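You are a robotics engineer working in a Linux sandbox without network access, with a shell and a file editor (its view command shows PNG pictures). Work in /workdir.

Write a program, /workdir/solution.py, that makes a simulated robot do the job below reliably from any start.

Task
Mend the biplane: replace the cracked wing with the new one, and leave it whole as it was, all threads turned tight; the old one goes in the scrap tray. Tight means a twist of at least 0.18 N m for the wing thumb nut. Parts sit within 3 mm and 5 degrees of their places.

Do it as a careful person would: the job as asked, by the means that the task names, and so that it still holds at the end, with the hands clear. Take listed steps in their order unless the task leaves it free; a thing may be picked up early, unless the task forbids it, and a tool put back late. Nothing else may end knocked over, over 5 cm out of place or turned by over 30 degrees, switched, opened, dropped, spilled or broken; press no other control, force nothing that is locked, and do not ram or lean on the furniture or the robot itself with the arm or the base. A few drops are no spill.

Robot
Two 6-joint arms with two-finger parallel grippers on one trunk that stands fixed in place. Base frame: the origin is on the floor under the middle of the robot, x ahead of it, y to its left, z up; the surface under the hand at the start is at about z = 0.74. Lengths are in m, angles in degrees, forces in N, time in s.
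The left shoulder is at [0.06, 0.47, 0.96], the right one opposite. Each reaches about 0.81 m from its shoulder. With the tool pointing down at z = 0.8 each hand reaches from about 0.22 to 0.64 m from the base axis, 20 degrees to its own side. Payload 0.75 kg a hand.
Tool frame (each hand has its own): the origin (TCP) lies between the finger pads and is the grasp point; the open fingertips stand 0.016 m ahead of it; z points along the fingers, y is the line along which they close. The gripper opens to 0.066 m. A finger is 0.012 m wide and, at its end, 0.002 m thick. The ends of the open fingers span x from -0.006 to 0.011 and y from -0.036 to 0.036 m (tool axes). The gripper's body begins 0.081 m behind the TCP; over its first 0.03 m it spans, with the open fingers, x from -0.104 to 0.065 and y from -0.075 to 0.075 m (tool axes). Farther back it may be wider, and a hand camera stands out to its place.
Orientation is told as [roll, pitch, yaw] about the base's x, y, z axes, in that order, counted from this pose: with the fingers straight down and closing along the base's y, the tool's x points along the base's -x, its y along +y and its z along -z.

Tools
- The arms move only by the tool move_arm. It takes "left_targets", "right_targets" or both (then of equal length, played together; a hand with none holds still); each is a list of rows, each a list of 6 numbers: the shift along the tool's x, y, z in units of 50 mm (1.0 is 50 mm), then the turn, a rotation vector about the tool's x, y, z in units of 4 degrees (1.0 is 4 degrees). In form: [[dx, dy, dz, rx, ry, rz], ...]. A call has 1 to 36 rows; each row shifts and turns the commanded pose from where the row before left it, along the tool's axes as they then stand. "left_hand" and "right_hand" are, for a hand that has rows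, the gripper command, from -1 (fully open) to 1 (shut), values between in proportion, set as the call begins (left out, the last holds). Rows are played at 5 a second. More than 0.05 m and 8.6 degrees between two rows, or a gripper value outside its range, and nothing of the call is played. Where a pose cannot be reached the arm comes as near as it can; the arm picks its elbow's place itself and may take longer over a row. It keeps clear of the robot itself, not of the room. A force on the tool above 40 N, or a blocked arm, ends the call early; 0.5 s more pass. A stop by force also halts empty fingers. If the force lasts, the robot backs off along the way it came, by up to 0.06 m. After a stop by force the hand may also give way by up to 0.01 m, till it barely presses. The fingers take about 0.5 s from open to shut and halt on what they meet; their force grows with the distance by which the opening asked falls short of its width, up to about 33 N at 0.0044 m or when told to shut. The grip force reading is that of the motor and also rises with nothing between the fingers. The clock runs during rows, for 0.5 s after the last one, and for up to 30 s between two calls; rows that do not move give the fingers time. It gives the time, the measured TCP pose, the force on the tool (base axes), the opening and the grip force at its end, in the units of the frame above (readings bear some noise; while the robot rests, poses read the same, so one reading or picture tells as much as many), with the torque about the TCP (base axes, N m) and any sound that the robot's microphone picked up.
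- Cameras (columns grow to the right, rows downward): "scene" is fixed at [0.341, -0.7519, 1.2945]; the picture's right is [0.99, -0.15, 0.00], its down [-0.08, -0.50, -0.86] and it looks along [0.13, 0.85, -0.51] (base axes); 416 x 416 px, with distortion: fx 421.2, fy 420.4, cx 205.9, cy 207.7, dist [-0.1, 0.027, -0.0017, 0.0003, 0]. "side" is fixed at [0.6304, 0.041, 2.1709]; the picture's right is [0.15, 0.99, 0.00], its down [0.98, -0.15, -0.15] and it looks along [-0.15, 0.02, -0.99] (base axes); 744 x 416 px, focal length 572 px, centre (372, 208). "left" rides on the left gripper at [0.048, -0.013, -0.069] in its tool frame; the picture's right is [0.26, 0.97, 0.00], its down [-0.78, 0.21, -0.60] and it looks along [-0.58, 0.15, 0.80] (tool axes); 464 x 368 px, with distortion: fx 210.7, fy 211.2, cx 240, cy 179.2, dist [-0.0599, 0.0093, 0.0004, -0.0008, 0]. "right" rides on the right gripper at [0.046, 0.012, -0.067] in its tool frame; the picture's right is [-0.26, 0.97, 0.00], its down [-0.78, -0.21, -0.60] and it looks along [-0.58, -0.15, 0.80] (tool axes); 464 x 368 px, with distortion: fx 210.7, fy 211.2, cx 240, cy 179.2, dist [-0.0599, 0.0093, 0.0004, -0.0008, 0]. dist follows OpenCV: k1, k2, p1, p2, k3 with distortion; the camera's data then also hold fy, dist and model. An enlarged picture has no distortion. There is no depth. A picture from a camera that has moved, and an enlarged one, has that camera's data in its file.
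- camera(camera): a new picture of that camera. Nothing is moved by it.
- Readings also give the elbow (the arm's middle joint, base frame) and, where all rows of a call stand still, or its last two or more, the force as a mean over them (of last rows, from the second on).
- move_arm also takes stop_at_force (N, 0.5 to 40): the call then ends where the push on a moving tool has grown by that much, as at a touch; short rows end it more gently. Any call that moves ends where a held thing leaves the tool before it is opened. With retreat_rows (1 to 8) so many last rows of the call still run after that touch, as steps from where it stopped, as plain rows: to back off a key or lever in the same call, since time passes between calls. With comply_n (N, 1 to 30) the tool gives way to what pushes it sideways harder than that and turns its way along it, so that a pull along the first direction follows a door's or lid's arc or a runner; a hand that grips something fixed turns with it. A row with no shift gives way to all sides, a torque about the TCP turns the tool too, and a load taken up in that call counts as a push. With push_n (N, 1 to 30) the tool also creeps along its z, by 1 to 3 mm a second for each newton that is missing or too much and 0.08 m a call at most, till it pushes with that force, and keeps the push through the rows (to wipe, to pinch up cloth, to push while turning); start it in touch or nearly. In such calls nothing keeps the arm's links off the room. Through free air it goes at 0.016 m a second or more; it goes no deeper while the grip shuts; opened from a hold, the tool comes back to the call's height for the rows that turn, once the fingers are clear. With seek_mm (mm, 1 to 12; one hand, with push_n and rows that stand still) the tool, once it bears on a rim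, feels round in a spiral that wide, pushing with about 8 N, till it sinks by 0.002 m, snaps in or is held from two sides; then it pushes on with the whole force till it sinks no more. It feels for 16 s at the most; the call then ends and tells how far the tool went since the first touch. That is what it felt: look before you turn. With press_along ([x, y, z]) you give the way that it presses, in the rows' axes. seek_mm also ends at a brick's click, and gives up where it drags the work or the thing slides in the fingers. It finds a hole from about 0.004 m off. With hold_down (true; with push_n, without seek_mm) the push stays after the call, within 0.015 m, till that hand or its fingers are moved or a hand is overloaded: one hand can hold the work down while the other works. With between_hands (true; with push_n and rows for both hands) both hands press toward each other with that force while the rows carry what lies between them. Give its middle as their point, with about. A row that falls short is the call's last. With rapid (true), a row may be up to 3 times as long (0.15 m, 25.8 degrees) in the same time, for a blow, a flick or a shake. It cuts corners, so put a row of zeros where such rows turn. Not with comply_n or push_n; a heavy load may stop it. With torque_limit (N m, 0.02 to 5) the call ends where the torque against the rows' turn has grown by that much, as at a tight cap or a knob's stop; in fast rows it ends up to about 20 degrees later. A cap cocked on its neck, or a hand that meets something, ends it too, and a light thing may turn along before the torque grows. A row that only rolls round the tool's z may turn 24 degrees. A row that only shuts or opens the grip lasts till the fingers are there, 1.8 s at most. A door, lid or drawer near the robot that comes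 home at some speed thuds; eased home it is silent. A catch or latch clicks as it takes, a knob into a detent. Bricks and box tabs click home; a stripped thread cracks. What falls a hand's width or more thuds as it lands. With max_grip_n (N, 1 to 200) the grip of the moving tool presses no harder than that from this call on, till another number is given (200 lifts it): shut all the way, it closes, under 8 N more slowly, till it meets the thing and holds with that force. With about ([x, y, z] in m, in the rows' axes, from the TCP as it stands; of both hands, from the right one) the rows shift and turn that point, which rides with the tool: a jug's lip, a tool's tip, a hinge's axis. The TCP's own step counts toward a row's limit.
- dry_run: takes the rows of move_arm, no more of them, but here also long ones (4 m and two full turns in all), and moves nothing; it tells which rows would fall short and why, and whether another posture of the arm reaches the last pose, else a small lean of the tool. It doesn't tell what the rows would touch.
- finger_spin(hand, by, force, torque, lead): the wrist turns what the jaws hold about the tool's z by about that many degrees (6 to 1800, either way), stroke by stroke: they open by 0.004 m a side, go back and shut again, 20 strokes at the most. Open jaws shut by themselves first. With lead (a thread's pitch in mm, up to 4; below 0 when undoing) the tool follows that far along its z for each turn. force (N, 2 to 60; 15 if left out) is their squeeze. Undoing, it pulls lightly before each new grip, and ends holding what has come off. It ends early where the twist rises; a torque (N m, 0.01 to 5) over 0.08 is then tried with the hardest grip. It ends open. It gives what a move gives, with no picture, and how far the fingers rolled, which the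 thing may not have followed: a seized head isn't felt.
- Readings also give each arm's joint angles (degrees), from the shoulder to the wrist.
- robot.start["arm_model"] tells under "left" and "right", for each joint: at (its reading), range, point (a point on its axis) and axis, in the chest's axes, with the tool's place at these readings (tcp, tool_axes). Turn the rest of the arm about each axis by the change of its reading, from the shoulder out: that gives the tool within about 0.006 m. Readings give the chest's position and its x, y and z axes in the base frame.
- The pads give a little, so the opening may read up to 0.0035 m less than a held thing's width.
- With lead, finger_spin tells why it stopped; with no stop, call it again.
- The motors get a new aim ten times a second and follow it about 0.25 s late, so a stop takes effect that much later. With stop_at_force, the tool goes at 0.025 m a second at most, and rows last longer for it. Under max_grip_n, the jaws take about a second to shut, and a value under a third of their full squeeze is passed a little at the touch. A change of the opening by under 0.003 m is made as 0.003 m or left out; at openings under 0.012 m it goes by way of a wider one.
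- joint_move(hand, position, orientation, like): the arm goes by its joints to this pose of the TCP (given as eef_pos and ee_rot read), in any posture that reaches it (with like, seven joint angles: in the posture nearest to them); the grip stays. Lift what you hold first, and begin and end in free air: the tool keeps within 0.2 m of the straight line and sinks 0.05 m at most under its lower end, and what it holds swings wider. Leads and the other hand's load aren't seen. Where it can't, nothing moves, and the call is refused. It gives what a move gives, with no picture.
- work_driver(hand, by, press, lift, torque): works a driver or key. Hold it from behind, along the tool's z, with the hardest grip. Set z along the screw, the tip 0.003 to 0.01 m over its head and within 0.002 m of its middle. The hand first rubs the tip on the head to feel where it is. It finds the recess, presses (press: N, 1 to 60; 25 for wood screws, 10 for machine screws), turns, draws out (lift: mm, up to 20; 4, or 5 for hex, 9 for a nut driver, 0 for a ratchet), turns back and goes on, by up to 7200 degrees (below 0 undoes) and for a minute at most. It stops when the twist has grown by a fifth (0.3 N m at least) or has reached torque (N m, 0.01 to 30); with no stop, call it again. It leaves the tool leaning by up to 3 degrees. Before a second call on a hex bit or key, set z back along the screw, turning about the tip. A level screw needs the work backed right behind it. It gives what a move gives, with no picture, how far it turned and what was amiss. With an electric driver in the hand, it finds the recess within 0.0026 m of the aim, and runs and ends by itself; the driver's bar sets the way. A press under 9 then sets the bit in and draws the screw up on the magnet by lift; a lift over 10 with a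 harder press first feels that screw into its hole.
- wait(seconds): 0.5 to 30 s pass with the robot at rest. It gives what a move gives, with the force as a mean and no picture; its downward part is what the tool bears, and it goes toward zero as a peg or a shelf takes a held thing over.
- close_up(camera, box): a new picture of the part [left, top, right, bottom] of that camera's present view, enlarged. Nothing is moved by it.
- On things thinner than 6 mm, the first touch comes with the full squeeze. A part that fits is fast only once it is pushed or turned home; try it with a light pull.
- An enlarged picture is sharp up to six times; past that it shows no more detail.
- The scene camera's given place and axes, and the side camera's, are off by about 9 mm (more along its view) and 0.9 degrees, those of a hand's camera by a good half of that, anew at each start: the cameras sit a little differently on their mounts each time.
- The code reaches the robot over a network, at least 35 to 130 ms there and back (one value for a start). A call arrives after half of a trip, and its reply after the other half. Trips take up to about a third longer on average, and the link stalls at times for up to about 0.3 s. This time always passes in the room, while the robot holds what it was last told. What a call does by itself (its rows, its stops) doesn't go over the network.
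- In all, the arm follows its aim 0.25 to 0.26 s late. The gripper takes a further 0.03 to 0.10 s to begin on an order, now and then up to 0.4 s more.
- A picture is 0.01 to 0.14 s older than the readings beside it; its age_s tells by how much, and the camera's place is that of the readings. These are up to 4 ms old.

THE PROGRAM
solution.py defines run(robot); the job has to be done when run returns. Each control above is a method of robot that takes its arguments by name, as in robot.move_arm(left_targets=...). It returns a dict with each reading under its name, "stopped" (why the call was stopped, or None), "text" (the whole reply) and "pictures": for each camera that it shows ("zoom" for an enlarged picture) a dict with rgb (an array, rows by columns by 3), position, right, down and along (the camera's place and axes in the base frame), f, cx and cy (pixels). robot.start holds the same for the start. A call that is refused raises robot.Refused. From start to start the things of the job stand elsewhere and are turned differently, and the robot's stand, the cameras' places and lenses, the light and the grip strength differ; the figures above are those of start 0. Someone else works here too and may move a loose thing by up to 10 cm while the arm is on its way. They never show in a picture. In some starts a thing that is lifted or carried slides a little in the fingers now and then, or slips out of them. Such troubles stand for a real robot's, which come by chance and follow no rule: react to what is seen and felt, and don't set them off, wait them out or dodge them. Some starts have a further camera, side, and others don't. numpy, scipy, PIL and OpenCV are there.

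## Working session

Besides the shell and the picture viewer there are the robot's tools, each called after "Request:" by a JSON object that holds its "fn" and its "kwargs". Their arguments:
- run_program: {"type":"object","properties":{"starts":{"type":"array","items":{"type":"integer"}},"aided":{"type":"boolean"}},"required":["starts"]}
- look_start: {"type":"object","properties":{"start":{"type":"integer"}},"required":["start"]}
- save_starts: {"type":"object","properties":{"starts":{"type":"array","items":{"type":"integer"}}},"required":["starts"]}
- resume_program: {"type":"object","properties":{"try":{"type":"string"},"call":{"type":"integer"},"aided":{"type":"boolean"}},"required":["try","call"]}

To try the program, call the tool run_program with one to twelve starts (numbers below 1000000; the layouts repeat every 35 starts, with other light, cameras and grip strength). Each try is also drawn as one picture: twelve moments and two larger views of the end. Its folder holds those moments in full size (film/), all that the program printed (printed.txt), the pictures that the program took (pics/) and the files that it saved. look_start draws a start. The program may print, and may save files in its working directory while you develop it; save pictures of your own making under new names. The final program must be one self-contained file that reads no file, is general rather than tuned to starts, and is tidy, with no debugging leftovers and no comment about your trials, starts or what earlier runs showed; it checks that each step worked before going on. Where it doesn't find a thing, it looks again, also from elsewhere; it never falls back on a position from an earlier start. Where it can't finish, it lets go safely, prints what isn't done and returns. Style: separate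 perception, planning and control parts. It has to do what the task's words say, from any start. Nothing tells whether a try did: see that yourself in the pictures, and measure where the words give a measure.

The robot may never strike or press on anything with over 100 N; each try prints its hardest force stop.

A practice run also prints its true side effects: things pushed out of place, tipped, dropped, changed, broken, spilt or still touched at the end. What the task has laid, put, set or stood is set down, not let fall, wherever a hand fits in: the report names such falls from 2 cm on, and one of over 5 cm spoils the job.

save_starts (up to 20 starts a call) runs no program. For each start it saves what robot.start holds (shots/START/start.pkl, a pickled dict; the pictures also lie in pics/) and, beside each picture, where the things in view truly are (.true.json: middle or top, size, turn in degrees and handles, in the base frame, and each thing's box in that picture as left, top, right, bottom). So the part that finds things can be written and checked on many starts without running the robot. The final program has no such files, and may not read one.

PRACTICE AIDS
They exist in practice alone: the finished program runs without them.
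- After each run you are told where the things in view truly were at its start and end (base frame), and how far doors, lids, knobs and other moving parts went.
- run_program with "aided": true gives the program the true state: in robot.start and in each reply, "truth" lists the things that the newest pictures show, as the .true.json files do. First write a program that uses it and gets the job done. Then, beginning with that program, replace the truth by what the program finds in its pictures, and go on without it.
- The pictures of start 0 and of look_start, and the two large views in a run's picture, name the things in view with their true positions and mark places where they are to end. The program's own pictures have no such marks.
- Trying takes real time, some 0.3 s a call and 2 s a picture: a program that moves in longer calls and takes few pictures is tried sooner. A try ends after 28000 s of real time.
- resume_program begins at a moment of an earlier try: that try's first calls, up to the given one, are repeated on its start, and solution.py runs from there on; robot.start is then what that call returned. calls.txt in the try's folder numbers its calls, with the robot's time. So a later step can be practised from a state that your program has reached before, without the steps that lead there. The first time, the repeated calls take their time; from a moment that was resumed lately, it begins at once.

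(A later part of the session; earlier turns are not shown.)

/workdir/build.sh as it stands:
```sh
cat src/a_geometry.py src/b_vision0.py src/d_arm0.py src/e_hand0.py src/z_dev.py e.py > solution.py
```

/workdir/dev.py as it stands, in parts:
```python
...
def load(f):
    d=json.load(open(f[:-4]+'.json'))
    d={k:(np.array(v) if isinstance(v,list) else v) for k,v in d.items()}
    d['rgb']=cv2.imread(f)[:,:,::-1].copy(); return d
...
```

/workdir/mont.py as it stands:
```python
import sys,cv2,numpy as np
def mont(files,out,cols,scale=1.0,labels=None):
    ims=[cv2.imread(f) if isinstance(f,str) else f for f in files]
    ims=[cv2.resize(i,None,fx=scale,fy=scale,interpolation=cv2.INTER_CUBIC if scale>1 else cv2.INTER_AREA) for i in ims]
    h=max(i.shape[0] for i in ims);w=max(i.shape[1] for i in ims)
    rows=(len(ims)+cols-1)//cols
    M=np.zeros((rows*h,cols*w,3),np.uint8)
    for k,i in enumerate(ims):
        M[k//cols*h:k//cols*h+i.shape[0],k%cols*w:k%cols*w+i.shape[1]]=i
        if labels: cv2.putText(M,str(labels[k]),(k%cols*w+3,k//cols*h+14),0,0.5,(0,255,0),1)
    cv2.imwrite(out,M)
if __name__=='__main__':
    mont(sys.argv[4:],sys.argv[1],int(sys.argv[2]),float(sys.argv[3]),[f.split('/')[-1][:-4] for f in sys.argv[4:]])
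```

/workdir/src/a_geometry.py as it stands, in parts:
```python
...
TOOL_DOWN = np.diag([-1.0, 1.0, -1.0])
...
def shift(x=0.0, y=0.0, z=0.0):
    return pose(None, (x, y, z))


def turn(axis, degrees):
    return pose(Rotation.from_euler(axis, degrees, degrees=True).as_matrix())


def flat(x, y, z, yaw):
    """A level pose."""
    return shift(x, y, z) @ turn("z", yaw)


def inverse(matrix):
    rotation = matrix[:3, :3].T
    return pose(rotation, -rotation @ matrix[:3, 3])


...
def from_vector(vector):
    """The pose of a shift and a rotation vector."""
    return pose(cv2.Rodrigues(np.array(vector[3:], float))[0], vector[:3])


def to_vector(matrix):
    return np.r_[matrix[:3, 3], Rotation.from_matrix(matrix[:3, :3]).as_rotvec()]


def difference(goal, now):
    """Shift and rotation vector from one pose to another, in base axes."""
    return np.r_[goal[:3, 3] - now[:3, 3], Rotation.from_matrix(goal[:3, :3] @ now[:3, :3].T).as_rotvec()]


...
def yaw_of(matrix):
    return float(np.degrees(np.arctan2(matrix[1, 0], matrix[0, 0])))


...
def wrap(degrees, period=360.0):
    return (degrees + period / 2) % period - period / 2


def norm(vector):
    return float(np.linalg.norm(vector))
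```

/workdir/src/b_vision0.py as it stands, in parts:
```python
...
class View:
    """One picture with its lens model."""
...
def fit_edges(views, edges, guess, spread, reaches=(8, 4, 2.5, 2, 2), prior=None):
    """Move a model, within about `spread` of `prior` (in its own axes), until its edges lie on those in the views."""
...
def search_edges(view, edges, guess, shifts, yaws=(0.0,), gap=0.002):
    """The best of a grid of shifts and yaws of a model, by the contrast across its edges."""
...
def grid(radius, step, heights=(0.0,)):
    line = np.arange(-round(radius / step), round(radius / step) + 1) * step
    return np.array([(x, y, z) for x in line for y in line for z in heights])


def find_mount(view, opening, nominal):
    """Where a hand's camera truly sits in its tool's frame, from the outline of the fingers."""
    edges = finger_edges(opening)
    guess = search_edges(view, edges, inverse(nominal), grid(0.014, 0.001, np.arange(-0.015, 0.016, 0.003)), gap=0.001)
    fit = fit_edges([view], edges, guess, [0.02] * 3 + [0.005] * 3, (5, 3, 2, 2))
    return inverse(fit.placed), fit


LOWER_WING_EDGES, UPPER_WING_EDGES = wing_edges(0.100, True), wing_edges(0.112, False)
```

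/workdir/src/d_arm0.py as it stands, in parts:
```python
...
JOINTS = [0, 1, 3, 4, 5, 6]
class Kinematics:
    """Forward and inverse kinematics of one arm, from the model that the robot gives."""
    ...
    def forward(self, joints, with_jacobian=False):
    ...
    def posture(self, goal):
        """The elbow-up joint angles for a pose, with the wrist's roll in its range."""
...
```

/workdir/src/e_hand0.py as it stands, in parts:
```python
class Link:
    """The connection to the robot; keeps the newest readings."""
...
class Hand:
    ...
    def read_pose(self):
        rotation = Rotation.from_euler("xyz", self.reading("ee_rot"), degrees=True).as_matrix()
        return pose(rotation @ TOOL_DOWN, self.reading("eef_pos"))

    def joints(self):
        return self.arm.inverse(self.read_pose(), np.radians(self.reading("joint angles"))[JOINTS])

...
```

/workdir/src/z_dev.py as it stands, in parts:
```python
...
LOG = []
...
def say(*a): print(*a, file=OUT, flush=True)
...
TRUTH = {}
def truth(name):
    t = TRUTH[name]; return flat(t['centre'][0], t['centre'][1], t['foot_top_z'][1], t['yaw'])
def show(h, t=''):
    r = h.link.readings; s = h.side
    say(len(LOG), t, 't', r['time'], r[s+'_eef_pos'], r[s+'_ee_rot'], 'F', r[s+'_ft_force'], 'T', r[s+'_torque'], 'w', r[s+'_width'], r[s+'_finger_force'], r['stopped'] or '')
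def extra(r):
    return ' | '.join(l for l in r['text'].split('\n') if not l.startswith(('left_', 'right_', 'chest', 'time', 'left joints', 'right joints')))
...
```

Request:
{"fn": "run_program", "kwargs": {"starts": [0,6,16], "aided": true}}

```text
start 0: the program ran to its end; ended at 60 s after 35 calls; force stops 0; side effects: none; picture: runs/008_start0/film.png
truly, at the start (base frame, m): biplane fuselage middle [0.451, 0.126, 0.799], turned 140.0 degrees; new wing middle [0.472, 0.361, 0.757], turned -72.0 degrees; red cabin block middle [0.473, 0.152, 0.822], turned 140.0 degrees; upper wing middle [0.473, 0.152, 0.822], turned 140.0 degrees; wing thumb nut middle [0.473, 0.152, 0.852], turned 140.0 degrees; cracked wing middle [0.473, 0.152, 0.801], turned 140.0 degrees; scrap tray top [0.55, -0.2, 0.744], turned -90.0 degrees; scrap tray middle [0.55, -0.2, 0.751], turned -90.0 degrees
truly, at the end (base frame, m): biplane fuselage middle [0.451, 0.126, 0.799], turned 140.0 degrees; new wing middle [0.472, 0.361, 0.757], turned -72.0 degrees; red cabin block middle [0.473, 0.152, 0.822], turned 140.0 degrees; upper wing middle [0.473, 0.152, 0.822], turned 140.0 degrees; wing thumb nut middle [0.473, 0.152, 0.852], turned 140.0 degrees; cracked wing middle [0.473, 0.152, 0.801], turned 140.0 degrees; scrap tray top [0.55, -0.2, 0.744], turned -90.0 degrees; leaflet middle [0.776, 0.101, 0.873], turned -82.0 degrees; scrap tray middle [0.55, -0.2, 0.751], turned -90.0 degrees

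start 6: the program ran to its end; ended at 64 s after 34 calls; force stops 0; side effects: none; picture: runs/008_start6/film.png
truly, at the start (base frame, m): biplane fuselage middle [0.458, 0.135, 0.799], turned 166.0 degrees; new wing middle [0.477, 0.364, 0.757], turned -90.0 degrees; red cabin block middle [0.466, 0.167, 0.822], turned 166.0 degrees; upper wing middle [0.466, 0.167, 0.822], turned 166.0 degrees; wing thumb nut middle [0.466, 0.167, 0.852], turned 166.0 degrees; cracked wing middle [0.466, 0.167, 0.801], turned 166.0 degrees; scrap tray top [0.5, -0.2, 0.744], turned -90.0 degrees; scrap tray middle [0.5, -0.2, 0.751], turned -90.0 degrees; wing rest middle [0.477, 0.364, 0.747], turned -90.0 degrees; leaflet middle [0.743, 0.019, 0.873], turned -87.0 degrees
truly, at the end (base frame, m): biplane fuselage middle [0.458, 0.135, 0.799], turned 166.0 degrees; new wing middle [0.477, 0.364, 0.757], turned -90.0 degrees; red cabin block middle [0.466, 0.167, 0.822], turned 166.0 degrees; upper wing middle [0.466, 0.167, 0.822], turned 166.0 degrees; wing thumb nut middle [0.466, 0.167, 0.852], turned 166.0 degrees; cracked wing middle [0.466, 0.167, 0.801], turned 166.0 degrees; scrap tray top [0.5, -0.2, 0.744], turned -90.0 degrees; wing rest middle [0.477, 0.364, 0.747], turned -90.0 degrees; scrap tray middle [0.5, -0.2, 0.751], turned -90.0 degrees; leaflet middle [0.743, 0.019, 0.873], turned -87.0 degrees

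start 16: the program ran to its end; ended at 70 s after 35 calls; force stops 0; side effects: none; picture: runs/008_start16/film.png
truly, at the start (base frame, m): biplane fuselage middle [0.436, 0.068, 0.799], turned 175.0 degrees; new wing middle [0.503, 0.344, 0.757], turned -79.0 degrees; red cabin block middle [0.439, 0.102, 0.822], turned 175.0 degrees; upper wing middle [0.439, 0.102, 0.822], turned 175.0 degrees; wing thumb nut middle [0.439, 0.102, 0.852], turned 175.0 degrees; cracked wing middle [0.439, 0.102, 0.801], turned 175.0 degrees; scrap tray top [0.5, -0.25, 0.744], turned -90.0 degrees; wing rest middle [0.503, 0.344, 0.747], turned -79.0 degrees; scrap tray middle [0.5, -0.25, 0.751], turned -90.0 degrees
truly, at the end (base frame, m): biplane fuselage middle [0.434, 0.068, 0.799], turned 174.0 degrees; new wing middle [0.503, 0.344, 0.757], turned -79.0 degrees; red cabin block middle [0.438, 0.101, 0.822], turned 174.0 degrees; upper wing middle [0.438, 0.101, 0.822], turned 174.0 degrees; wing thumb nut middle [0.438, 0.101, 0.852], turned 174.0 degrees; cracked wing middle [0.438, 0.101, 0.801], turned 174.0 degrees; scrap tray top [0.5, -0.25, 0.744], turned -90.0 degrees; leaflet middle [0.79, 0.079, 0.873], turned -86.0 degrees; wing rest middle [0.503, 0.344, 0.747], turned -79.0 degrees; scrap tray middle [0.5, -0.25, 0.751], turned -90.0 degrees
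```

```bash
cd /workdir && cat runs/008_start{0,6,16}/out.txt; ls runs/008_start16/pics | head -40; python3 mont.py tmp/m.png 4 0.75 runs/008_start16/pics/0*left.png
```

```text
0 (10, 2, 1) [ 0.46 -0.41 -4.37] [ 0.05  0.81 -0.58 -0.12  0.37  0.17] 7.7
1 (10, 1, 1.5) [ 0.55  0.02 -7.83] [-0.07  1.13 -0.43  0.08  0.2  -0.19] 10.7
2 (6, 2, 1) [ 0.72 -0.99 -4.68] [ 0.08  0.93 -0.71 -0.12  0.38 -0.1 ] 14.1
3 (8, 1, 1.2) [-0.43  0.53 -3.53] [ 0.07  0.71 -0.57 -0.23  0.75 -0.1 ] 16.8
4 (10, 2, 1) [ 1.12 -0.04 -9.23] [ 0.01  1.8  -1.37 -0.23  1.07 -0.24] 17.6
5 (10, 1, 1.5) [-1.96  0.64 -1.02] [ 0.16 -0.02  0.23 -0.22  0.28 -0.01] 18.4
6 (6, 2, 1) [ 1.01  0.5  -3.32] [-0.11  0.7  -0.58 -0.02  0.44 -0.22] 25.1
7 (8, 1, 1.2) [ 16.96  13.72 -29.81] [  -1.44  -37.18    0.     -7.89 -411.91  -56.09] 28.1
8 (10, 2, 1) [ 38.31 191.35  85.2 ] [ -48.33   -4.8    37.09   92.46   13.97 -117.15] 35.6
9 (10, 1, 1.5) [ 26.96 197.44 116.03] [ -47.07  -11.77   42.35   93.46   10.54 -112.43] 38.6
10 (6, 2, 1) [ 179.57 -125.78   95.22] [-10.82  41.68 -55.32  99.3   29.77 -80.19] 42.5
11 (8, 1, 1.2) [ 194.55 -106.31   90.59] [ -9.38  34.05 -44.04  86.74   9.   -72.76] 43.3
12 (10, 2, 1) [187.24 -91.39  48.48] [ -13.15   37.79  -30.26  116.49   22.69 -101.27] 48.7
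13 (10, 1, 1.5) [190.59 -96.85  55.32] [ -12.57   37.72  -31.64  116.69   23.08 -100.53] 51.8
14 (6, 2, 1) [191.94 -95.65  29.21] [-12.43  41.55 -33.21 115.8   22.28 -99.09] 56.4
15 (8, 1, 1.2) [186.32 -85.86  39.39] [-13.02  32.31 -32.71  87.23   0.53 -77.1 ] 59.8
0 (10, 2, 1) [ 0.65 -0.37 -4.47] [-0.01  0.79 -0.5   0.01  0.25 -0.22] 8.5
1 (10, 1, 1.5) [ 0.24 -0.04 -5.73] [ 0.04  0.84 -0.31 -0.12  0.18  0.16] 11.6
2 (6, 2, 1) [ 0.91  0.35 -3.98] [-0.09  0.62 -0.28 -0.02  0.11 -0.18] 15.0
3 (8, 1, 1.2) [ 0.47 -0.02 -5.33] [-0.04  0.72 -0.22  0.02  0.03 -0.04] 17.7
4 (10, 2, 1) [  1.01   0.51 -10.63] [-0.11  1.53 -0.56 -0.01  0.25 -0.11] 18.7
5 (10, 1, 1.5) [-1.87 -0.01 -3.42] [ 0.17  0.01  0.64 -0.1  -0.39  0.29] 19.6
6 (6, 2, 1) [ 0.41  0.1  -3.22] [ 0.    0.68 -0.53 -0.1   0.48 -0.1 ] 26.9
7 (8, 1, 1.2) [-19.04  18.42 -34.61] [-0.23 -5.36  9.63 -0.55 -6.16 -3.6 ] 29.2
8 (10, 2, 1) [ 0.41  2.15 -2.3 ] [-0.77 -1.22  2.49  1.36 -2.76 -3.28] 35.0
9 (10, 1, 1.5) [-0.14  0.34 -1.47] [-0.54 -1.21  2.4   1.36 -2.64 -3.17] 38.2
10 (6, 2, 1) [ 8.06 -5.57 -8.78] [-0.59  2.03 -1.56  2.91 -1.07 -4.53] 44.4
11 (8, 1, 1.2) [ 7.91 -3.82 -8.41] [-0.41  1.89 -1.77  1.42 -0.71 -3.69] 47.4
12 (10, 2, 1) [ 7.73 -3.38 -8.42] [-0.95  1.74 -1.01  2.91 -1.53 -5.02] 52.9
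13 (10, 1, 1.5) [  7.48  -4.24 -10.18] [-0.83  1.95 -0.94  2.95 -1.79 -5.07] 55.9
14 (6, 2, 1) [ 8.34 -3.95 -8.69] [-0.84  1.9  -1.19  2.8  -1.45 -4.68] 60.0
15 (8, 1, 1.2) [ 8.02 -3.26 -8.31] [-0.43  2.09 -2.02  1.35 -0.29 -3.56] 63.5
0 (10, 2, 1) [ 1.21  1.39 -6.37] [-0.17  0.83 -0.26 -0.07  0.13 -0.06] 8.6
1 (10, 1, 1.5) [-0.3  -0.18 -6.53] [ 0.1   1.1  -0.67 -0.16  0.62  0.13] 11.8
2 (6, 2, 1) [  1.27   0.61 -10.08] [-0.08  1.48 -0.69 -0.18  0.4   0.05] 15.3
3 (8, 1, 1.2) [ 0.82  0.53 -4.73] [-0.06  0.63 -0.22 -0.12  0.08  0.05] 18.1
4 (10, 2, 1) [  1.46   1.97 -12.43] [-0.19  1.52 -0.33 -0.18  0.14 -0.16] 19.1
5 (10, 1, 1.5) [-0.12  0.44  0.88] [ 0.03 -0.14  0.09 -0.14  0.04  0.24] 20.0
6 (6, 2, 1) [ 1.21 -0.2  -1.02] [ 0.04  0.7  -1.04 -0.31  0.86  0.17] 27.6
7 (8, 1, 1.2) [-19.74  31.82 -54.61] [  -1.93  -63.11  102.29 -112.03  147.8    44.86] 33.3
8 (10, 2, 1) [-43.99 134.85   5.5 ] [ -39.69  -11.44   65.11   93.96    1.76 -187.89] 39.9
9 (10, 1, 1.5) [-72.14 136.04  32.63] [ -37.2   -21.32   75.12   95.16   -2.19 -184.08] 43.1
10 (6, 2, 1) [ 121.17 -228.27  170.72] [  -0.38   29.57  -52.41   90.44   16.65 -106.99] 50.0
11 (8, 1, 1.2) [ 120.64 -203.52  149.09] [  1.13  19.88 -44.89  60.46  -1.54 -90.71] 53.1
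12 (10, 2, 1) [ 119.34 -189.07  135.28] [  -4.63   27.09  -39.18   92.22   16.9  -118.17] 58.7
13 (10, 1, 1.5) [ 122.79 -194.83  142.02] [  -4.13   27.77  -41.85   92.12   17.55 -117.01] 61.9
14 (6, 2, 1) [ 131.54 -192.45  125.81] [  -4.28   31.63  -45.65   91.46   17.02 -114.1 ] 66.2
15 (8, 1, 1.2) [ 123.52 -181.86  130.09] [ -1.62  16.92 -35.23  62.73  -8.27 -94.37] 69.8
000_left.json
000_left.png
000_right.json
000_right.png
000_scene.json
000_scene.png
000_side.json
000_side.png
004_left.json
004_left.png
006_left.json
006_left.png
009_left.json
009_left.png
011_left.json
011_left.png
013_left.json
013_left.png
015_left.json
015_left.png
018_left.json
018_left.png
022_left.json
022_left.png
025_left.json
025_left.png
027_left.json
027_left.png
031_left.json
031_left.png
034_left.json
034_left.png
037_left.json
037_left.png
039_left.json
039_left.png
042_left.json
042_left.png
044_left.json
044_left.png
```

View /workdir/tmp/m.png

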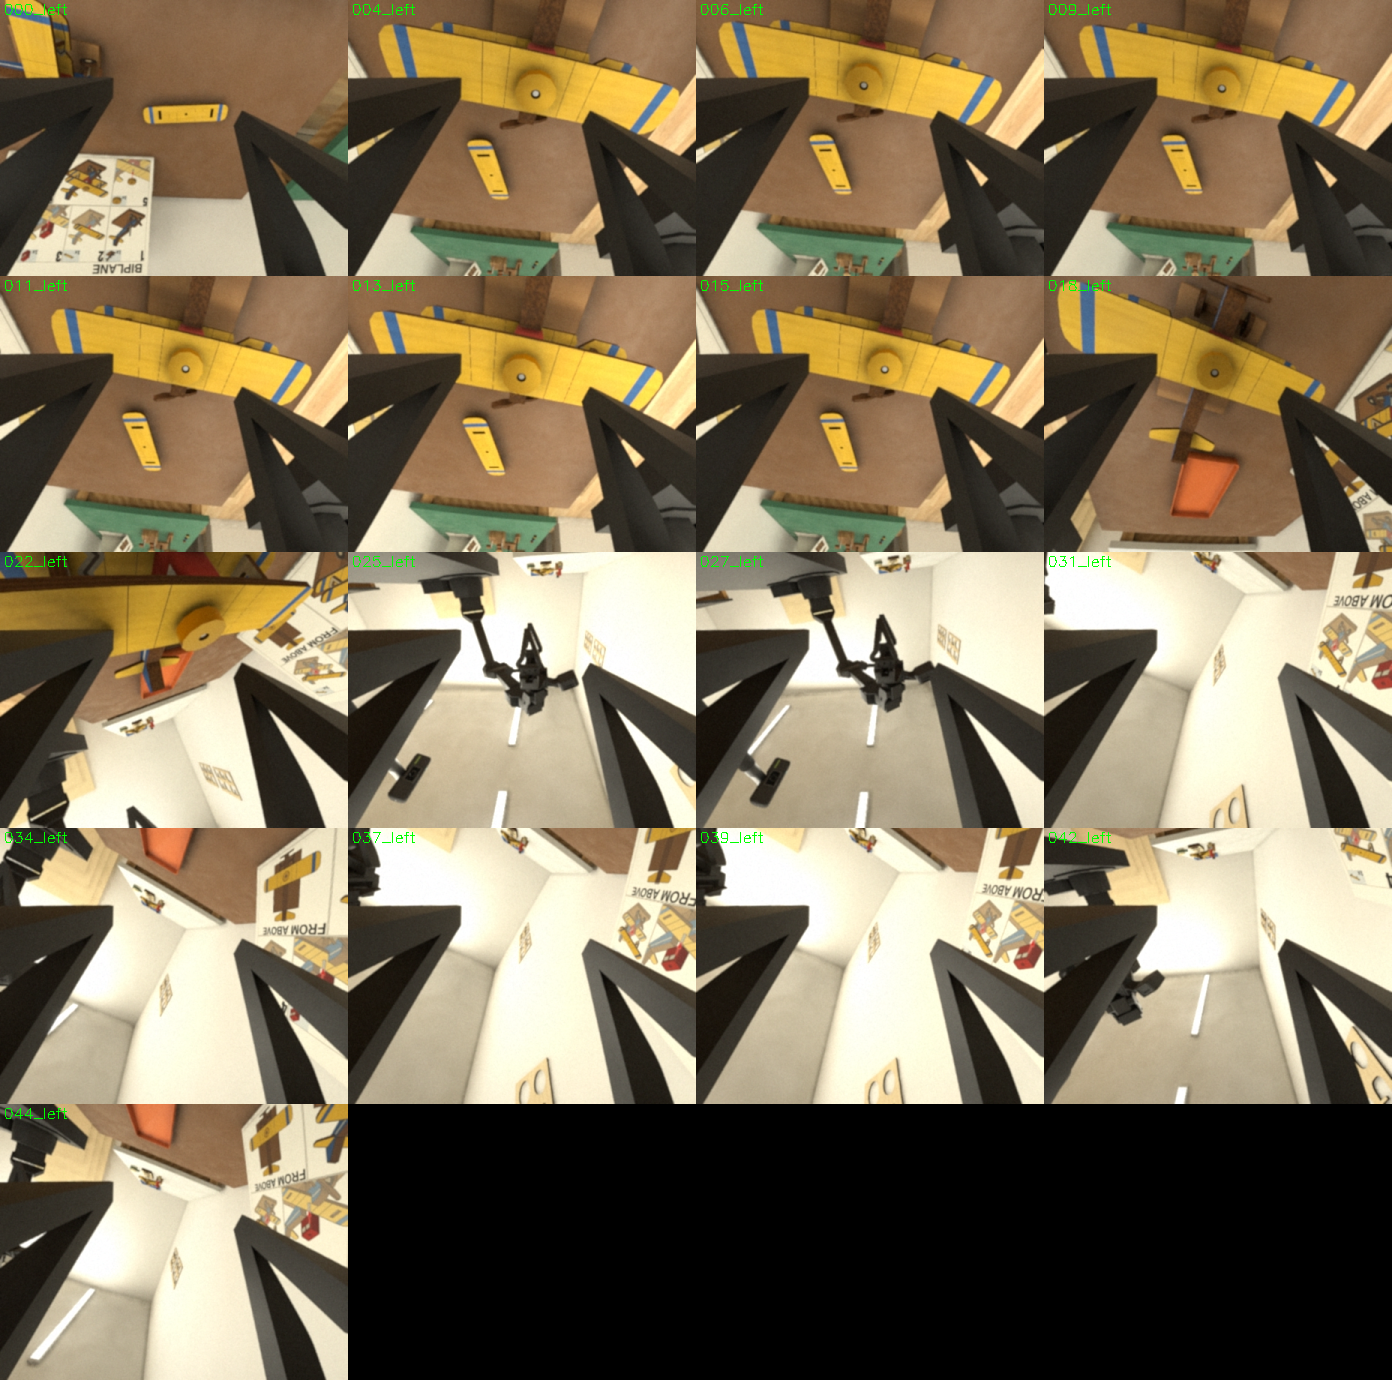

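```bash
cd /workdir && python3 - <<'E'
import pickle
for s in (6,16):
    st,L=pickle.load(open(f'runs/008_start{s}/log.pkl','rb'))
    for n,name,k,r,rd in L[12:19]:
        if name=='move_arm':
            print(s,n,name,len(k['left_targets']),r['stopped'],'|'.join(l for l in r['text'].split('\n') if not l.startswith(('right','chest'))))
E
```

```text
6 14 move_arm 33 None time: 26.9|left_eef_pos: [0.4632, 0.1771, 0.914]|left_ee_rot: [-0.4, 0.5, -83.5]|left_ft_force: [4.4, -3.6, 0.7]|left_torque: [0.13, 0.21, 0.0]|left_width: 0.0659|left_finger_force: 0.1|left_joint angles: [36.0, 31.8, 0.0, 71.6, -0.1, 77.2, -47.4]|left_elbow: [0.2288, 0.3471, 1.1829]|left joints allow a turn about the tool's z of: [120.0, -220.0]
6 16 move_arm 17 None time: 29.2|left_eef_pos: [0.4471, 0.1688, 0.9038]|left_ee_rot: [-0.5, 30.3, -35.6]|left_ft_force: [-12.3, 8.8, -0.9]|left_torque: [-0.17, -0.14, -0.02]|left_width: 0.0659|left_finger_force: 0.2|left_joint angles: [37.3, 61.8, 0.0, 23.1, 1.7, 125.5, 2.5]|left_elbow: [0.2929, 0.293, 1.0501]|left hand out of reach, approached as far as the arm can: row 8 (row 8: joint 5 at its end (1 is at the shoulder); short by 0.001 m and 3.0 degrees)|left joints allow a turn about the tool's z of: [170.0, -170.0]
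6 18 move_arm 26 None time: 35.0|left_eef_pos: [0.4538, 0.1747, 0.9425]|left_ee_rot: [-1.6, -1.2, -24.8]|left_ft_force: [7.1, -5.2, 1.2]|left_torque: [0.15, 0.2, 0.02]|left_width: 0.0659|left_finger_force: 0.0|left_joint angles: [36.3, 27.8, 0.0, 72.9, 1.4, 77.9, 11.2]|left_elbow: [0.215, 0.3561, 1.198]|left joints allow a turn about the tool's z of: [180.0, -160.0]
16 14 move_arm 34 None time: 27.6|left_eef_pos: [0.437, 0.1118, 0.9162]|left_ee_rot: [-0.1, 0.6, -83.3]|left_ft_force: [3.6, -3.9, 0.5]|left_torque: [0.14, 0.19, 0.02]|left_width: 0.0659|left_finger_force: 0.0|left_joint angles: [43.6, 36.4, 0.0, 63.2, -0.3, 81.0, -39.7]|left_elbow: [0.2239, 0.3139, 1.166]|left joints allow a turn about the tool's z of: [130.0, -210.0]
16 16 move_arm 36 None time: 31.3|left_eef_pos: [0.4235, 0.1233, 0.8989]|left_ee_rot: [39.0, -61.6, -103.9]|left_ft_force: [1.5, -0.6, 4.0]|left_torque: [0.24, 0.07, 0.04]|left_width: 0.0659|left_finger_force: 0.0|left_joint angles: [33.8, 20.4, 0.0, 125.1, 137.8, 39.5, -174.7]|left_elbow: [0.193, 0.381, 1.2199]|left hand out of reach, approached as far as the arm can: row 13 (row 13: joint 6 at its end (1 is at the shoulder); short by 0.004 m and 5.0 degrees)|left joints allow a turn about the tool's z of: [0.0, -350.0]
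16 17 move_arm 17 None time: 33.3|left_eef_pos: [0.4194, 0.1172, 0.8838]|left_ee_rot: [33.5, -32.5, -101.6]|left_ft_force: [-1.3, -0.5, 3.8]|left_torque: [-0.1, 0.28, -0.05]|left_width: 0.0659|left_finger_force: 0.1|left_joint angles: [42.1, 16.9, 0.0, 116.3, 73.3, 6.3, -120.2]|left_elbow: [0.167, 0.3731, 1.23]|left hand out of reach, approached as far as the arm can: row 5 (row 5: the arm can't take that pose from this posture; short by 0.003 m and 6.0 degrees)|left joints allow a turn about the tool's z of: [60.0, -300.0]
16 19 move_arm 28 None time: 39.9|left_eef_pos: [0.3824, 0.2424, 0.9503]|left_ee_rot: [84.6, -73.8, -174.3]|left_ft_force: [2.3, -0.4, -0.4]|left_torque: [0.13, -0.01, -0.05]|left_width: 0.0659|left_finger_force: 0.1|left_joint angles: [5.0, 22.5, 0.0, 127.0, 94.0, 85.9, -165.8]|left_elbow: [0.2291, 0.455, 1.2142]|left joints allow a turn about the tool's z of: [10.0, -340.0]
```

```bash
cd /workdir && cat > an.py <<'E'
import pickle,sys,numpy as np
src=''.join(open(f'src/{f}.py').read() for f in ('a_geometry','b_vision0','d_arm0','e_hand0'))
exec(src)
np.set_printoptions(precision=2, suppress=True, linewidth=200)
class FR: pass
def loadrun(d):
    st,L=pickle.load(open(f'{d}/log.pkl','rb')); r=FR(); r.start=st
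    return Link(r),L
def tr(st,name):
    for t in st['truth']:
        if t['name']==name and 'centre' in t: return flat(t['centre'][0], t['centre'][1], t['foot_top_z'][1], t['yaw'])
E
cat > t7.py <<'E'
from an import *
for s in (0,6,16):
    link,L=loadrun(f'runs/008_start{s}'); h=Hand(link,'left')
    print('start',s,'mount',to_vector(inverse(h.nominal_mount)@h.mount)*[1000,1000,1000,57.3,57.3,57.3])
    k=0
    for n,name,kw,r,rd in L:
        if name!='camera': continue
        k+=1
        if k>7 and s!=6: break
        O,E=(tr(link.start,'upper wing'),UPPER_WING_EDGES) if k<=10 else (tr(link.start,'new wing'),LOWER_WING_EDGES)
        link.readings=rd; v=View(r['pictures']['left'])
        guess=inverse(h.read_pose()@h.mount)@O
        g=search_edges(v,E,guess,grid(.025,.002,(-.01,0,.01)),np.arange(-6,7,2.))
        f=fit_edges([v],E,g,[.02]*3+[.1]*3)
        T=O@inverse(f.placed)@inverse(h.mount)
        q=h.joints()
        print(k,f.matched,f.visible,difference(T,h.read_pose())*[1000,1000,1000,57.3,57.3,57.3],'dq',np.degrees(h.arm.inverse(T,q)-q),'q',np.degrees(q).round(), 'sd',np.sqrt(np.diag(np.linalg.inv(f.information)))*[1000,1000,1000,57.3,57.3,57.3])
E
python3 t7.py
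```

```text
start 0 mount [ 0.73  1.72  2.79 -0.16 -0.09  0.02]
1 181 234 [ 2.28  6.71  0.01  2.16  1.44 -1.49] dq [-0.4   1.47 -2.56 -0.89  3.53 -1.76] q [38. 37. 64. -0. 80. 88.] sd [0.33 0.05 0.09 0.28 0.22 0.07]
2 176 234 [ 2.54  7.02  0.38  2.11  1.53 -1.49] dq [-0.49  1.42 -2.5  -0.78  3.57 -1.85] q [39. 34. 67.  0. 79. 89.] sd [0.38 0.06 0.09 0.31 0.27 0.09]
3 186 234 [ 2.36  7.03  0.18  2.02  1.44 -1.52] dq [-0.48  1.37 -2.38 -0.76  3.39 -1.92] q [39. 35. 64. -0. 81. 88.] sd [0.36 0.06 0.1  0.33 0.28 0.09]
4 186 234 [ 2.76  6.76  0.25  2.04  1.51 -1.46] dq [-0.49  1.61 -2.85 -0.74  3.66 -1.89] q [39. 37. 61. -0. 83. 88.] sd [0.36 0.06 0.12 0.34 0.27 0.09]
5 173 234 [ 2.46  7.17 -0.02  1.91  1.57 -1.49] dq [-0.56  1.4  -2.4  -0.6   3.41 -1.97] q [39. 37. 63. -0. 81. 89.] sd [0.39 0.06 0.09 0.29 0.27 0.09]
6 185 234 [ 2.59  6.66  0.27  2.07  1.41 -1.41] dq [-0.44  1.52 -2.7  -0.81  3.55 -1.78] q [38. 37. 61. -0. 82. 88.] sd [0.37 0.06 0.12 0.35 0.28 0.09]
7 173 186 [ 0.71  6.07  0.81  2.64  1.19 -1.39] dq [-0.03  1.28 -2.34 -1.46  3.58 -1.2 ] q [ 37.  35.  66.  -0.  79. -47.] sd [0.22 0.07 0.29 0.6  0.26 0.09]
start 6 mount [ 0.84  0.42 -3.86  0.09  0.15 -0.1 ]
1 166 234 [-0.83 -1.01  0.58 -1.6   0.13  2.86] dq [-0.39 -0.71  1.13  1.4  -1.31  2.14] q [ 37.  34.  68.   0.  78. 113.] sd [0.44 0.07 0.14 0.37 0.34 0.11]
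2 181 234 [-0.94 -0.85  0.76 -1.72  0.09  2.88] dq [-0.43 -0.82  1.25  1.46 -1.44  2.11] q [ 38.  32.  71.  -0.  78. 114.] sd [0.41 0.06 0.12 0.36 0.32 0.11]
3 181 234 [-0.36 -1.11  0.64 -1.53  0.25  2.86] dq [-0.42 -0.52  0.77  1.4  -1.01  2.16] q [ 38.  33.  68.   0.  79. 113.] sd [0.42 0.07 0.15 0.41 0.36 0.12]
4 174 234 [-0.24 -1.04  0.72 -1.62  0.27  2.89] dq [-0.46 -0.56  0.85  1.48 -1.09  2.16] q [ 38.  34.  65.   0.  81. 113.] sd [0.49 0.09 0.2  0.45 0.43 0.14]
5 155 234 [-0.49 -1.02  0.82 -1.76  0.24  2.89] dq [-0.49 -0.69  1.05  1.6  -1.28  2.02] q [ 38.  34.  68.   0.  78. 114.] sd [0.49 0.07 0.14 0.34 0.36 0.13]
6 168 234 [-0.12 -0.87  0.74 -1.76  0.46  2.92] dq [-0.57 -0.51  0.75  1.71 -0.97  2.02] q [ 38.  34.  66.  -0.  80. 114.] sd [0.49 0.08 0.17 0.41 0.42 0.13]
7 142 223 [-2.   -1.25 -0.17 -1.16 -0.23  3.01] dq [-0.08 -0.82  1.43  0.84 -1.5   2.73] q [ 36.  32.  72.  -0.  77. -47.] sd [0.37 0.16 0.54 0.69 0.29 0.12]
8 187 234 [-2.46 -0.66 -0.55 -0.8  -0.89  2.39] dq [-0.23 -3.68  6.95  1.26 -4.54  2.35] q [ 37.  61.  24.   2. 125.   2.] sd [0.31 0.07 0.15 0.6  0.26 0.07]
9 137 167 [-0.04 -2.31 -0.   -0.87  0.04  2.85] dq [-0.04 -0.13  0.24  0.66 -0.67  2.67] q [36. 28. 73.  1. 78. 11.] sd [1.   0.08 0.48 0.96 0.53 0.08]
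10 126 152 [-0.18 -1.39 -0.03 -1.16  0.07  2.81] dq [-0.21 -0.41  0.74  0.92 -1.03  2.43] q [36. 33. 65.  1. 80.  6.] sd [0.88 0.09 0.46 0.93 0.59 0.09]
11 242 294 [ 0.36 -0.25  0.53 -0.84  0.29  3.08] dq [-0.36 -0.01 -0.08  1.06  0.08  2.1 ] q [13. 30. 97.  3. 53.  9.] sd [0.12 0.05 0.09 0.33 0.12 0.06]
12 163 294 [ 1.29 -0.97  0.1  -0.33  1.08  2.87] dq [-0.52  0.73 -1.11  1.31  1.14  1.93] q [14. 39. 82.  6. 79.  9.] sd [0.15 0.07 0.16 0.64 0.2  0.07]
13 250 294 [ 0.88 -0.79  0.69 -0.81  0.58  3.09] dq [-0.34  0.21 -0.49  1.08  0.53  2.16] q [15. 25. 99.  3. 55. 11.] sd [0.15 0.07 0.15 0.4  0.19 0.09]
14 239 294 [ 0.75 -0.55  0.66 -0.8   0.53  3.12] dq [-0.36  0.16 -0.4   1.06  0.45  2.17] q [ 15.  26. 100.   3.  54.  10.] sd [0.15 0.07 0.13 0.4  0.19 0.09]
15 224 294 [ 0.95 -0.47  0.77 -1.    0.5   3.04] dq [-0.46  0.16 -0.4   1.27  0.41  1.91] q [ 14.  24.  99.   3.  56. -18.] sd [0.15 0.07 0.15 0.43 0.21 0.09]
16 181 294 [ 2.45 -0.81 -0.18 -0.24  1.43  2.86] dq [-0.55  1.22 -1.83  1.27  1.7   2.1 ] q [12. 37. 79.  7. 84. 11.] sd [0.18 0.08 0.21 1.06 0.26 0.08]
start 16 mount [ 0.99  0.81 15.36  0.11  0.22  0.02]
1 167 234 [ 3.12 -2.43 -2.28  2.3  -2.61 -3.93] dq [ 1.26  0.78 -0.89 -3.53 -0.19 -2.13] q [ 44.  40.  59.  -0.  82. 129.] sd [0.4  0.05 0.09 0.35 0.26 0.07]
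2 177 234 [ 1.84 -1.33 -2.19  1.65 -3.14 -3.98] dq [ 1.26 -0.31  1.04 -3.48 -1.8  -2.1 ] q [ 45.  37.  61.  -0.  82. 130.] sd [0.39 0.05 0.1  0.32 0.29 0.08]
3 169 234 [ 1.68 -1.59 -2.12  1.59 -3.2  -3.92] dq [ 1.28 -0.42  1.22 -3.45 -1.98 -2.12] q [ 45.  39.  58.  -0.  84. 130.] sd [0.4  0.06 0.11 0.33 0.3  0.09]
4 173 234 [ 2.09 -1.86 -2.07  1.96 -2.9  -3.71] dq [ 1.26  0.1   0.29 -3.46 -1.1  -2.08] q [ 45.  40.  55.  -0.  85. 130.] sd [0.42 0.06 0.1  0.34 0.33 0.1 ]
5 153 234 [ 0.45 -1.56 -2.55  1.7  -3.46 -4.1 ] dq [ 1.47 -0.67  1.77 -3.75 -2.35 -1.95] q [ 45.  40.  58.  -0.  83. 130.] sd [0.41 0.06 0.1  0.27 0.27 0.09]
6 172 234 [ 2.94 -1.77 -1.85  1.95 -2.9  -3.66] dq [ 1.17  0.23  0.02 -3.43 -0.97 -2.13] q [ 45.  40.  55.  -0.  85. 130.] sd [0.4  0.06 0.11 0.36 0.31 0.1 ]
7 148 234 [ 0.06 -2.78 -2.3   3.58 -3.8  -4.06] dq [ 2.21  0.28  0.12 -5.3  -0.63 -0.92] q [ 44.  36.  63.  -0.  81. -40.] sd [0.38 0.07 0.15 0.39 0.28 0.08]
```

```bash
cd /workdir && ls runs runs/00[3-7]*/log.pkl; cat > t8.py <<'E'
from an import *
import glob
for d in sorted(glob.glob('runs/00[3-8]*')):
    try: st,L=pickle.load(open(f'{d}/log.pkl','rb'))
    except Exception as e: print(d,e); continue
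    r=FR(); r.start=st; link=Link(r); h=Hand(link,'left')
    X=[];Y=[]
    for e in L:
        name,kw,r=[x for x in e if isinstance(x,str)][0],*[x for x in e if isinstance(x,dict)][:2]
        if name!='move_arm' or 'left_targets' not in kw: continue
        if r['stopped'] or 'out of reach' in r['text']: break
        for row in kw['left_targets']:
            h.aim=h.aim@from_vector(np.r_[np.array(row[:3])*.05,np.radians(np.array(row[3:])*4)])
        link.readings=r; q=h.joints(); qc=h.arm.inverse(h.aim,q)
        T,J=h.arm.forward(q,True)
        tau=-J.T@np.r_[r['left_ft_force'],r['left_torque']]
        X.append(qc-q);Y.append(tau)
    X=np.array(X);Y=np.array(Y)
    if len(X)<4: continue
    print(d,len(X))
    for j in range(6):
        A=np.c_[X[:,j],np.ones(len(X))]; c=np.linalg.lstsq(A,Y[:,j],rcond=None)[0]
        print('  ',j,'kp',c.round(2),'res Nm',np.std(A@c-Y[:,j]).round(3),'range deg',np.degrees([X[:,j].min(),X[:,j].max()]),'tau',Y[:,j].min().round(2),Y[:,j].max().round(2))
E
python3 t8.py
```

```text
runs/004_start0/log.pkl
runs/005_start0/log.pkl
runs/005_start1/log.pkl
runs/005_start2/log.pkl
runs/005_start3/log.pkl
runs/006_start0/log.pkl
runs/007_start0/log.pkl
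runs/007_start16/log.pkl
runs/007_start6/log.pkl

runs:
003_start0
004_start0
005_start0
005_start1
005_start2
005_start3
006_start0
007_start0
007_start16
007_start6
008_start0
008_start16
008_start6
runs/003_start0 [Errno 2] No such file or directory: 'runs/003_start0/log.pkl'
runs/004_start0 too many values to unpack (expected 2)
runs/005_start0 too many values to unpack (expected 2)
runs/005_start1 too many values to unpack (expected 2)
runs/005_start2 too many values to unpack (expected 2)
runs/005_start3 too many values to unpack (expected 2)
runs/006_start0 too many values to unpack (expected 2)
runs/008_start0 8
   0 kp [61.39  0.12] res Nm 0.222 range deg [-0.16  0.11] tau -0.26 0.42
   1 kp [-61.09  -0.91] res Nm 0.943 range deg [-1.8   0.02] tau -1.42 1.38
   2 kp [238.74  -1.66] res Nm 2.3 range deg [-0.23  1.37] tau -3.52 3.89
   3 kp [-9.5   0.06] res Nm 0.121 range deg [-0.08  0.23] tau -0.16 0.23
   4 kp [-51.58   0.21] res Nm 1.989 range deg [-1.07 -0.2 ] tau -2.35 3.06
   5 kp [ 7.42 -0.01] res Nm 0.021 range deg [-0.17  0.24] tau -0.03 0.05
runs/008_start16 8
   0 kp [45.77  0.  ] res Nm 0.218 range deg [-0.1   0.19] tau -0.22 0.53
   1 kp [-55.16  -1.11] res Nm 0.863 range deg [-1.52  0.14] tau -1.61 1.2
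   2 kp [-38.66   0.77] res Nm 2.836 range deg [-0.09  1.08] tau -3.87 3.91
   3 kp [-25.34   0.08] res Nm 0.089 range deg [0.03 0.31] tau -0.13 0.19
   4 kp [137.05   1.46] res Nm 2.042 range deg [-0.92 -0.04] tau -2.98 3.39
   5 kp [ 4.5  -0.01] res Nm 0.018 range deg [-0.24  0.4 ] tau -0.03 0.03
runs/008_start6 8
   0 kp [-65.1   -0.01] res Nm 0.32 range deg [-0.17  0.11] tau -0.61 0.41
   1 kp [-88.97  -1.  ] res Nm 0.635 range deg [-1.53 -0.01] tau -1.87 0.96
   2 kp [294.85  -0.14] res Nm 1.583 range deg [-0.64  0.56] tau -3.03 3.76
   3 kp [73.14 -0.07] res Nm 0.135 range deg [-0.02  0.12] tau -0.25 0.18
   4 kp [-135.39    0.49] res Nm 1.497 range deg [-0.48  0.39] tau -2.03 2.79
   5 kp [ 4.39 -0.01] res Nm 0.009 range deg [-0.29  0.22] tau -0.02 0.03
```

```bash
cd /workdir && cat > src/c_map.py <<'E'
# =============================================================================
# Perception: where the things are, and how far the arms' readings are off
# =============================================================================

SIDES = ("left", "right")
ARM_DOUBT = np.r_[np.radians([0.7, 1.0, 1.2, 2.0, 2.0, 2.0]), [0.0008] * 3, np.radians([0.5, 0.5, 0.5])]
SIGHTING_NOISE = np.r_[[0.00025] * 3, np.radians([0.15, 0.15, 0.1])]
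DRIFT_PER_METRE = 0.25


class Map:
    """A Kalman filter over the errors of both arms and the places (x, y, yaw) of the things."""

    def __init__(self):
        self.state = np.zeros(24)
        self.covariance = np.diag(np.tile(ARM_DOUBT, 2) ** 2)
        self.slots = {side: np.arange(12) + 12 * k for k, side in enumerate(SIDES)}
        self.last_seen_from = {}

    def arm_errors(self, side):
        return self.state[self.slots[side]]

    def put(self, name, place, doubt=0.03):
        """Enter a thing, forgetting what was known of it."""
        if name not in self.slots:
            self.slots[name] = len(self.state) + np.arange(3)
            self.state, self.covariance = np.pad(self.state, (0, 3)), np.pad(self.covariance, (0, 3))
        slot = self.slots[name]
        self.state[slot] = place[0, 3], place[1, 3], np.radians(yaw_of(place))
        self.covariance[slot, :] = self.covariance[:, slot] = 0
        self.loosen(name, doubt)

    def loosen(self, name, doubt):
        """The thing may have shifted by about this much."""
        slot = self.slots[name]
        self.covariance[slot, slot] += np.array([doubt, doubt, 10 * doubt]) ** 2

    def place(self, name, z, state=None):
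        x, y, yaw = (self.state if state is None else state)[self.slots[name]]
        return flat(x, y, z, np.degrees(yaw))

    def seen_from(self, hand, name, z, state=None):
        """The thing's pose in the frame of the hand's camera."""
        state = self.state if state is None else state
        return inverse(hand.pose(state[self.slots[hand.side]]) @ hand.mount) @ self.place(name, z, state)

    def update(self, hand, name, z, fit):
        """Take in a sighting of a level thing at a known height."""
        arm, here = self.slots[hand.side], hand.read_pose()
        way = difference(here, self.last_seen_from.get(hand.side, here))
        self.last_seen_from[hand.side] = here
        self.covariance[arm, arm] += (ARM_DOUBT * DRIFT_PER_METRE * (norm(way[:3]) + 0.1 * norm(way[3:]))) ** 2
        noise = np.linalg.inv(fit.information + np.eye(6)) + np.diag(SIGHTING_NOISE ** 2)

        def miss(state):
            return to_vector(inverse(fit.placed) @ self.seen_from(hand, name, z, state))

        state = self.state
        for _ in range(3):
            error, jacobian = miss(state), np.zeros((6, len(state)))
            for k in np.r_[arm, self.slots[name]]:
                jacobian[:, k] = (miss(state + 1e-6 * np.eye(len(state))[k]) - error) / 1e-6
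            innovation = -error - jacobian @ (self.state - state)
            spread = jacobian @ self.covariance @ jacobian.T + noise
            gain = self.covariance @ jacobian.T @ np.linalg.inv(spread)
            state = self.state + gain @ innovation
        self.state, self.covariance = state, self.covariance - gain @ spread @ gain.T
        return innovation, float(innovation @ np.linalg.solve(spread, innovation))


E
cat > src/e_hand0.py <<'E'
class Link:
    """The connection to the robot; keeps the newest readings."""

    def __init__(self, robot):
        self.robot, self.start, self.readings = robot, robot.start, robot.start

    def call(self, name, **arguments):
        reply = getattr(self.robot, name)(**arguments)
        if "left_eef_pos" in reply:
            self.readings = reply
        return reply

    def picture(self, camera, box=None):
        if box is None:
            return View(self.call("camera", camera=camera)["pictures"][camera])
        return View(self.call("close_up", camera=camera, box=[int(round(v)) for v in box])["pictures"]["zoom"])


ROW_SHIFT, ROW_TURN = 0.049, np.radians(8.5)
WIGGLE = np.array([0.004, 0.004, 0.008])
RESTING_SAG = 0.003


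class Hand:
    def __init__(self, link, world, side):
        self.link, self.world, self.side = link, world, side
        self.arm = Kinematics(link.start, side)
        self.aim = self.read_pose()
        self.bias = np.array([0, 0, RESTING_SAG, 0, 0, 0])
        self._joints = (None, None)
        view = View(link.start["pictures"][side])
        self.mount, _ = find_mount(view, self.reading("width"), inverse(self.aim) @ view.given)

    def reading(self, name):
        return self.link.readings[f"{self.side}_{name}"]

    def read_pose(self):
        rotation = Rotation.from_euler("xyz", self.reading("ee_rot"), degrees=True).as_matrix()
        return pose(rotation @ TOOL_DOWN, self.reading("eef_pos"))

    def joints(self):
        if self._joints[0] is not self.link.readings:
            seed = np.radians(self.reading("joint angles"))[JOINTS]
            self._joints = (self.link.readings, self.arm.inverse(self.read_pose(), seed))
        return self._joints[1]

    def pose(self, errors=None):
        """Where the tool truly is, as far as is known."""
        errors = self.world.arm_errors(self.side) if errors is None else errors
        return self.arm.forward(self.joints() + errors[:6]) @ from_vector(errors[6:])

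    def joints_for(self, goal):
        """The joint readings at which the tool truly has this pose."""
        errors = self.world.arm_errors(self.side)
        return self.arm.posture(goal @ inverse(from_vector(errors[6:]))) - errors[:6]

    def rows(self, aims):
        rows = []
        for aim in aims:
            start, step = self.aim, to_vector(inverse(self.aim) @ aim)
            parts = int(max(norm(step[:3]) / ROW_SHIFT, norm(step[3:]) / ROW_TURN)) + 1
            for k in range(1, parts + 1):
                following = start @ from_vector(step * k / parts)
                row = to_vector(inverse(self.aim) @ following)
                rows.append([float(v) for v in np.r_[row[:3] / 0.05, np.degrees(row[3:]) / 4]])
                self.aim = following
        return rows

    def play(self, aims, grip=None, **options):
        rows = self.rows(aims)
        if grip is not None:
            options[f"{self.side}_hand"] = float(grip)
        for first in range(0, len(rows), 36):
            reply = self.link.call("move_arm", **{f"{self.side}_targets": rows[first:first + 36]}, **options)
            if reply["stopped"] or "out of reach" in reply["text"]:
                self.aim = self.read_pose()
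                break
        return reply

    def path(self, target, step):
        """Aims along a straight line to the pose of these joint angles, turning as the joints would."""
        start, end = self.arm.inverse(self.aim, self.joints()), displaced(self.arm.forward(target), self.bias)
        target = self.arm.inverse(end, target)
        angle = abs(target[5] - start[5]) + abs(target[0] - start[0])
        count = int(max(1, np.ceil(norm(end[:3, 3] - self.aim[:3, 3]) / step), min(angle, 1.2 * self.swing(start, target)) / ROW_TURN + 0.5))
        return [pose(self.arm.forward(start + (target - start) * t)[:3, :3], self.aim[:3, 3] * (1 - t) + end[:3, 3] * t)
                for t in np.arange(1, count + 1) / count]

    def swing(self, start, target):
        poses = [self.arm.forward(start + (target - start) * t) for t in np.linspace(0, 1, 5)]
        return sum(norm(difference(a, b)[3:]) for a, b in zip(poses, poses[1:]))

    def wiggle(self, centre, size=WIGGLE, swings=10, hold=2):
        aims = []
        for k in range(swings):
            aims += [shift(*(size * (1 - k / swings) * (-1) ** k)) @ centre] * hold
        return aims + [centre]

    def move(self, goal, step=0.03, settle=False, **options):
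        aims = self.path(self.joints_for(goal), step)
        if settle:
            aims += self.wiggle(aims[-1])
        return self.play(aims, **options)

    def miss(self, goal):
        return difference(goal, self.pose())

    def set_grip(self, width, **options):
        return self.play([self.aim], grip=np.clip(1 - width / 0.033, -1, 1), **options)


def displaced(matrix, vector):
    """A pose shifted and turned about its own origin, in base axes."""
    return pose(from_vector(vector)[:3, :3] @ matrix[:3, :3], matrix[:3, 3] + vector[:3])


def down(x, y, z, yaw, pitch=0.0):
    return flat(x, y, z, yaw) @ turn("y", pitch) @ pose(TOOL_DOWN)


E
echo 'cat src/a_geometry.py src/b_vision0.py src/c_map.py src/d_arm0.py src/e_hand0.py src/z_dev.py e.py > solution.py' > build.sh
sed -i "s/'b_vision0','d_arm0'/'b_vision0','c_map','d_arm0'/" an.py
cat >> src/z_dev.py <<'E'
MM=np.array([1000,1000,1000,57.3,57.3,57.3])
def sight(h,name,E,z,wide=False):
    v=h.link.picture(h.side); g=h.world.seen_from(h,name,z)
    if wide: g=search_edges(v,E,g,grid(.025,.002,(-.01,0,.01)),np.arange(-6,7,2.))
    f=fit_edges([v],E,g,[.02]*3+[.1]*3)
    inn,chi=h.world.update(h,name,z,f)
    say('  sight',name,f.matched,f.visible,'inn',inn*MM,'chi',round(chi,1),'err',np.degrees(h.world.arm_errors(h.side)[:6]))
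    return f
def go(h,g,tag='',**k):
    r=h.move(g,**k); say(len(LOG),'go',tag,'t',r['time'],'miss',h.miss(g)*MM,'F',h.reading('ft_force'),'w',h.reading('width'),r['stopped'] or '', 'REACH' if 'out of reach' in r['text'] else ''); return r
def tell(link,*names):
    link.picture('side')
    say('  truth',[(n,TRUTH[n]['centre'],TRUTH[n]['yaw'],TRUTH[n]['tilt']) for n in names])
E
cat > e.py <<'E'
def experiment(robot):
    link=Link(robot);W=Map();h=Hand(link,W,'left')
    U=truth('upper wing');W.put('plane',U)
    def at(x,y,z,yaw=0):
        P=W.place('plane',z); a=wrap(yaw_of(P),180)
        return flat(P[0,3],P[1,3],z,a)@down(x,y,0,yaw)
    go(h,at(0,0,1.0))
    go(h,at(0.0,0,.93));sight(h,'plane',UPPER_WING_EDGES,.846,True)
    go(h,at(0.04,0,.92,-60));sight(h,'plane',UPPER_WING_EDGES,.846)
    go(h,at(-0.0,0.03,.92,-60));sight(h,'plane',UPPER_WING_EDGES,.846)
    go(h,at(0.0,0.0,.89),settle=True);sight(h,'plane',UPPER_WING_EDGES,.846)
    go(h,at(0.0,0.0,.872),settle=True);sight(h,'plane',UPPER_WING_EDGES,.846)
    go(h,at(0.0,0.0,.863));sight(h,'plane',UPPER_WING_EDGES,.846)
    r=h.set_grip(0);show(h,'shut');link.picture('left')
    tell(link,'wing thumb nut','upper wing')
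    for k in range(3):
        r=link.call('finger_spin',hand='left',by=-120,force=30,lead=-1.0);show(h,'spin');say(extra(r))
        link.picture('left');tell(link,'wing thumb nut','upper wing')
E
sh build.sh
```

```text
(no output)
```

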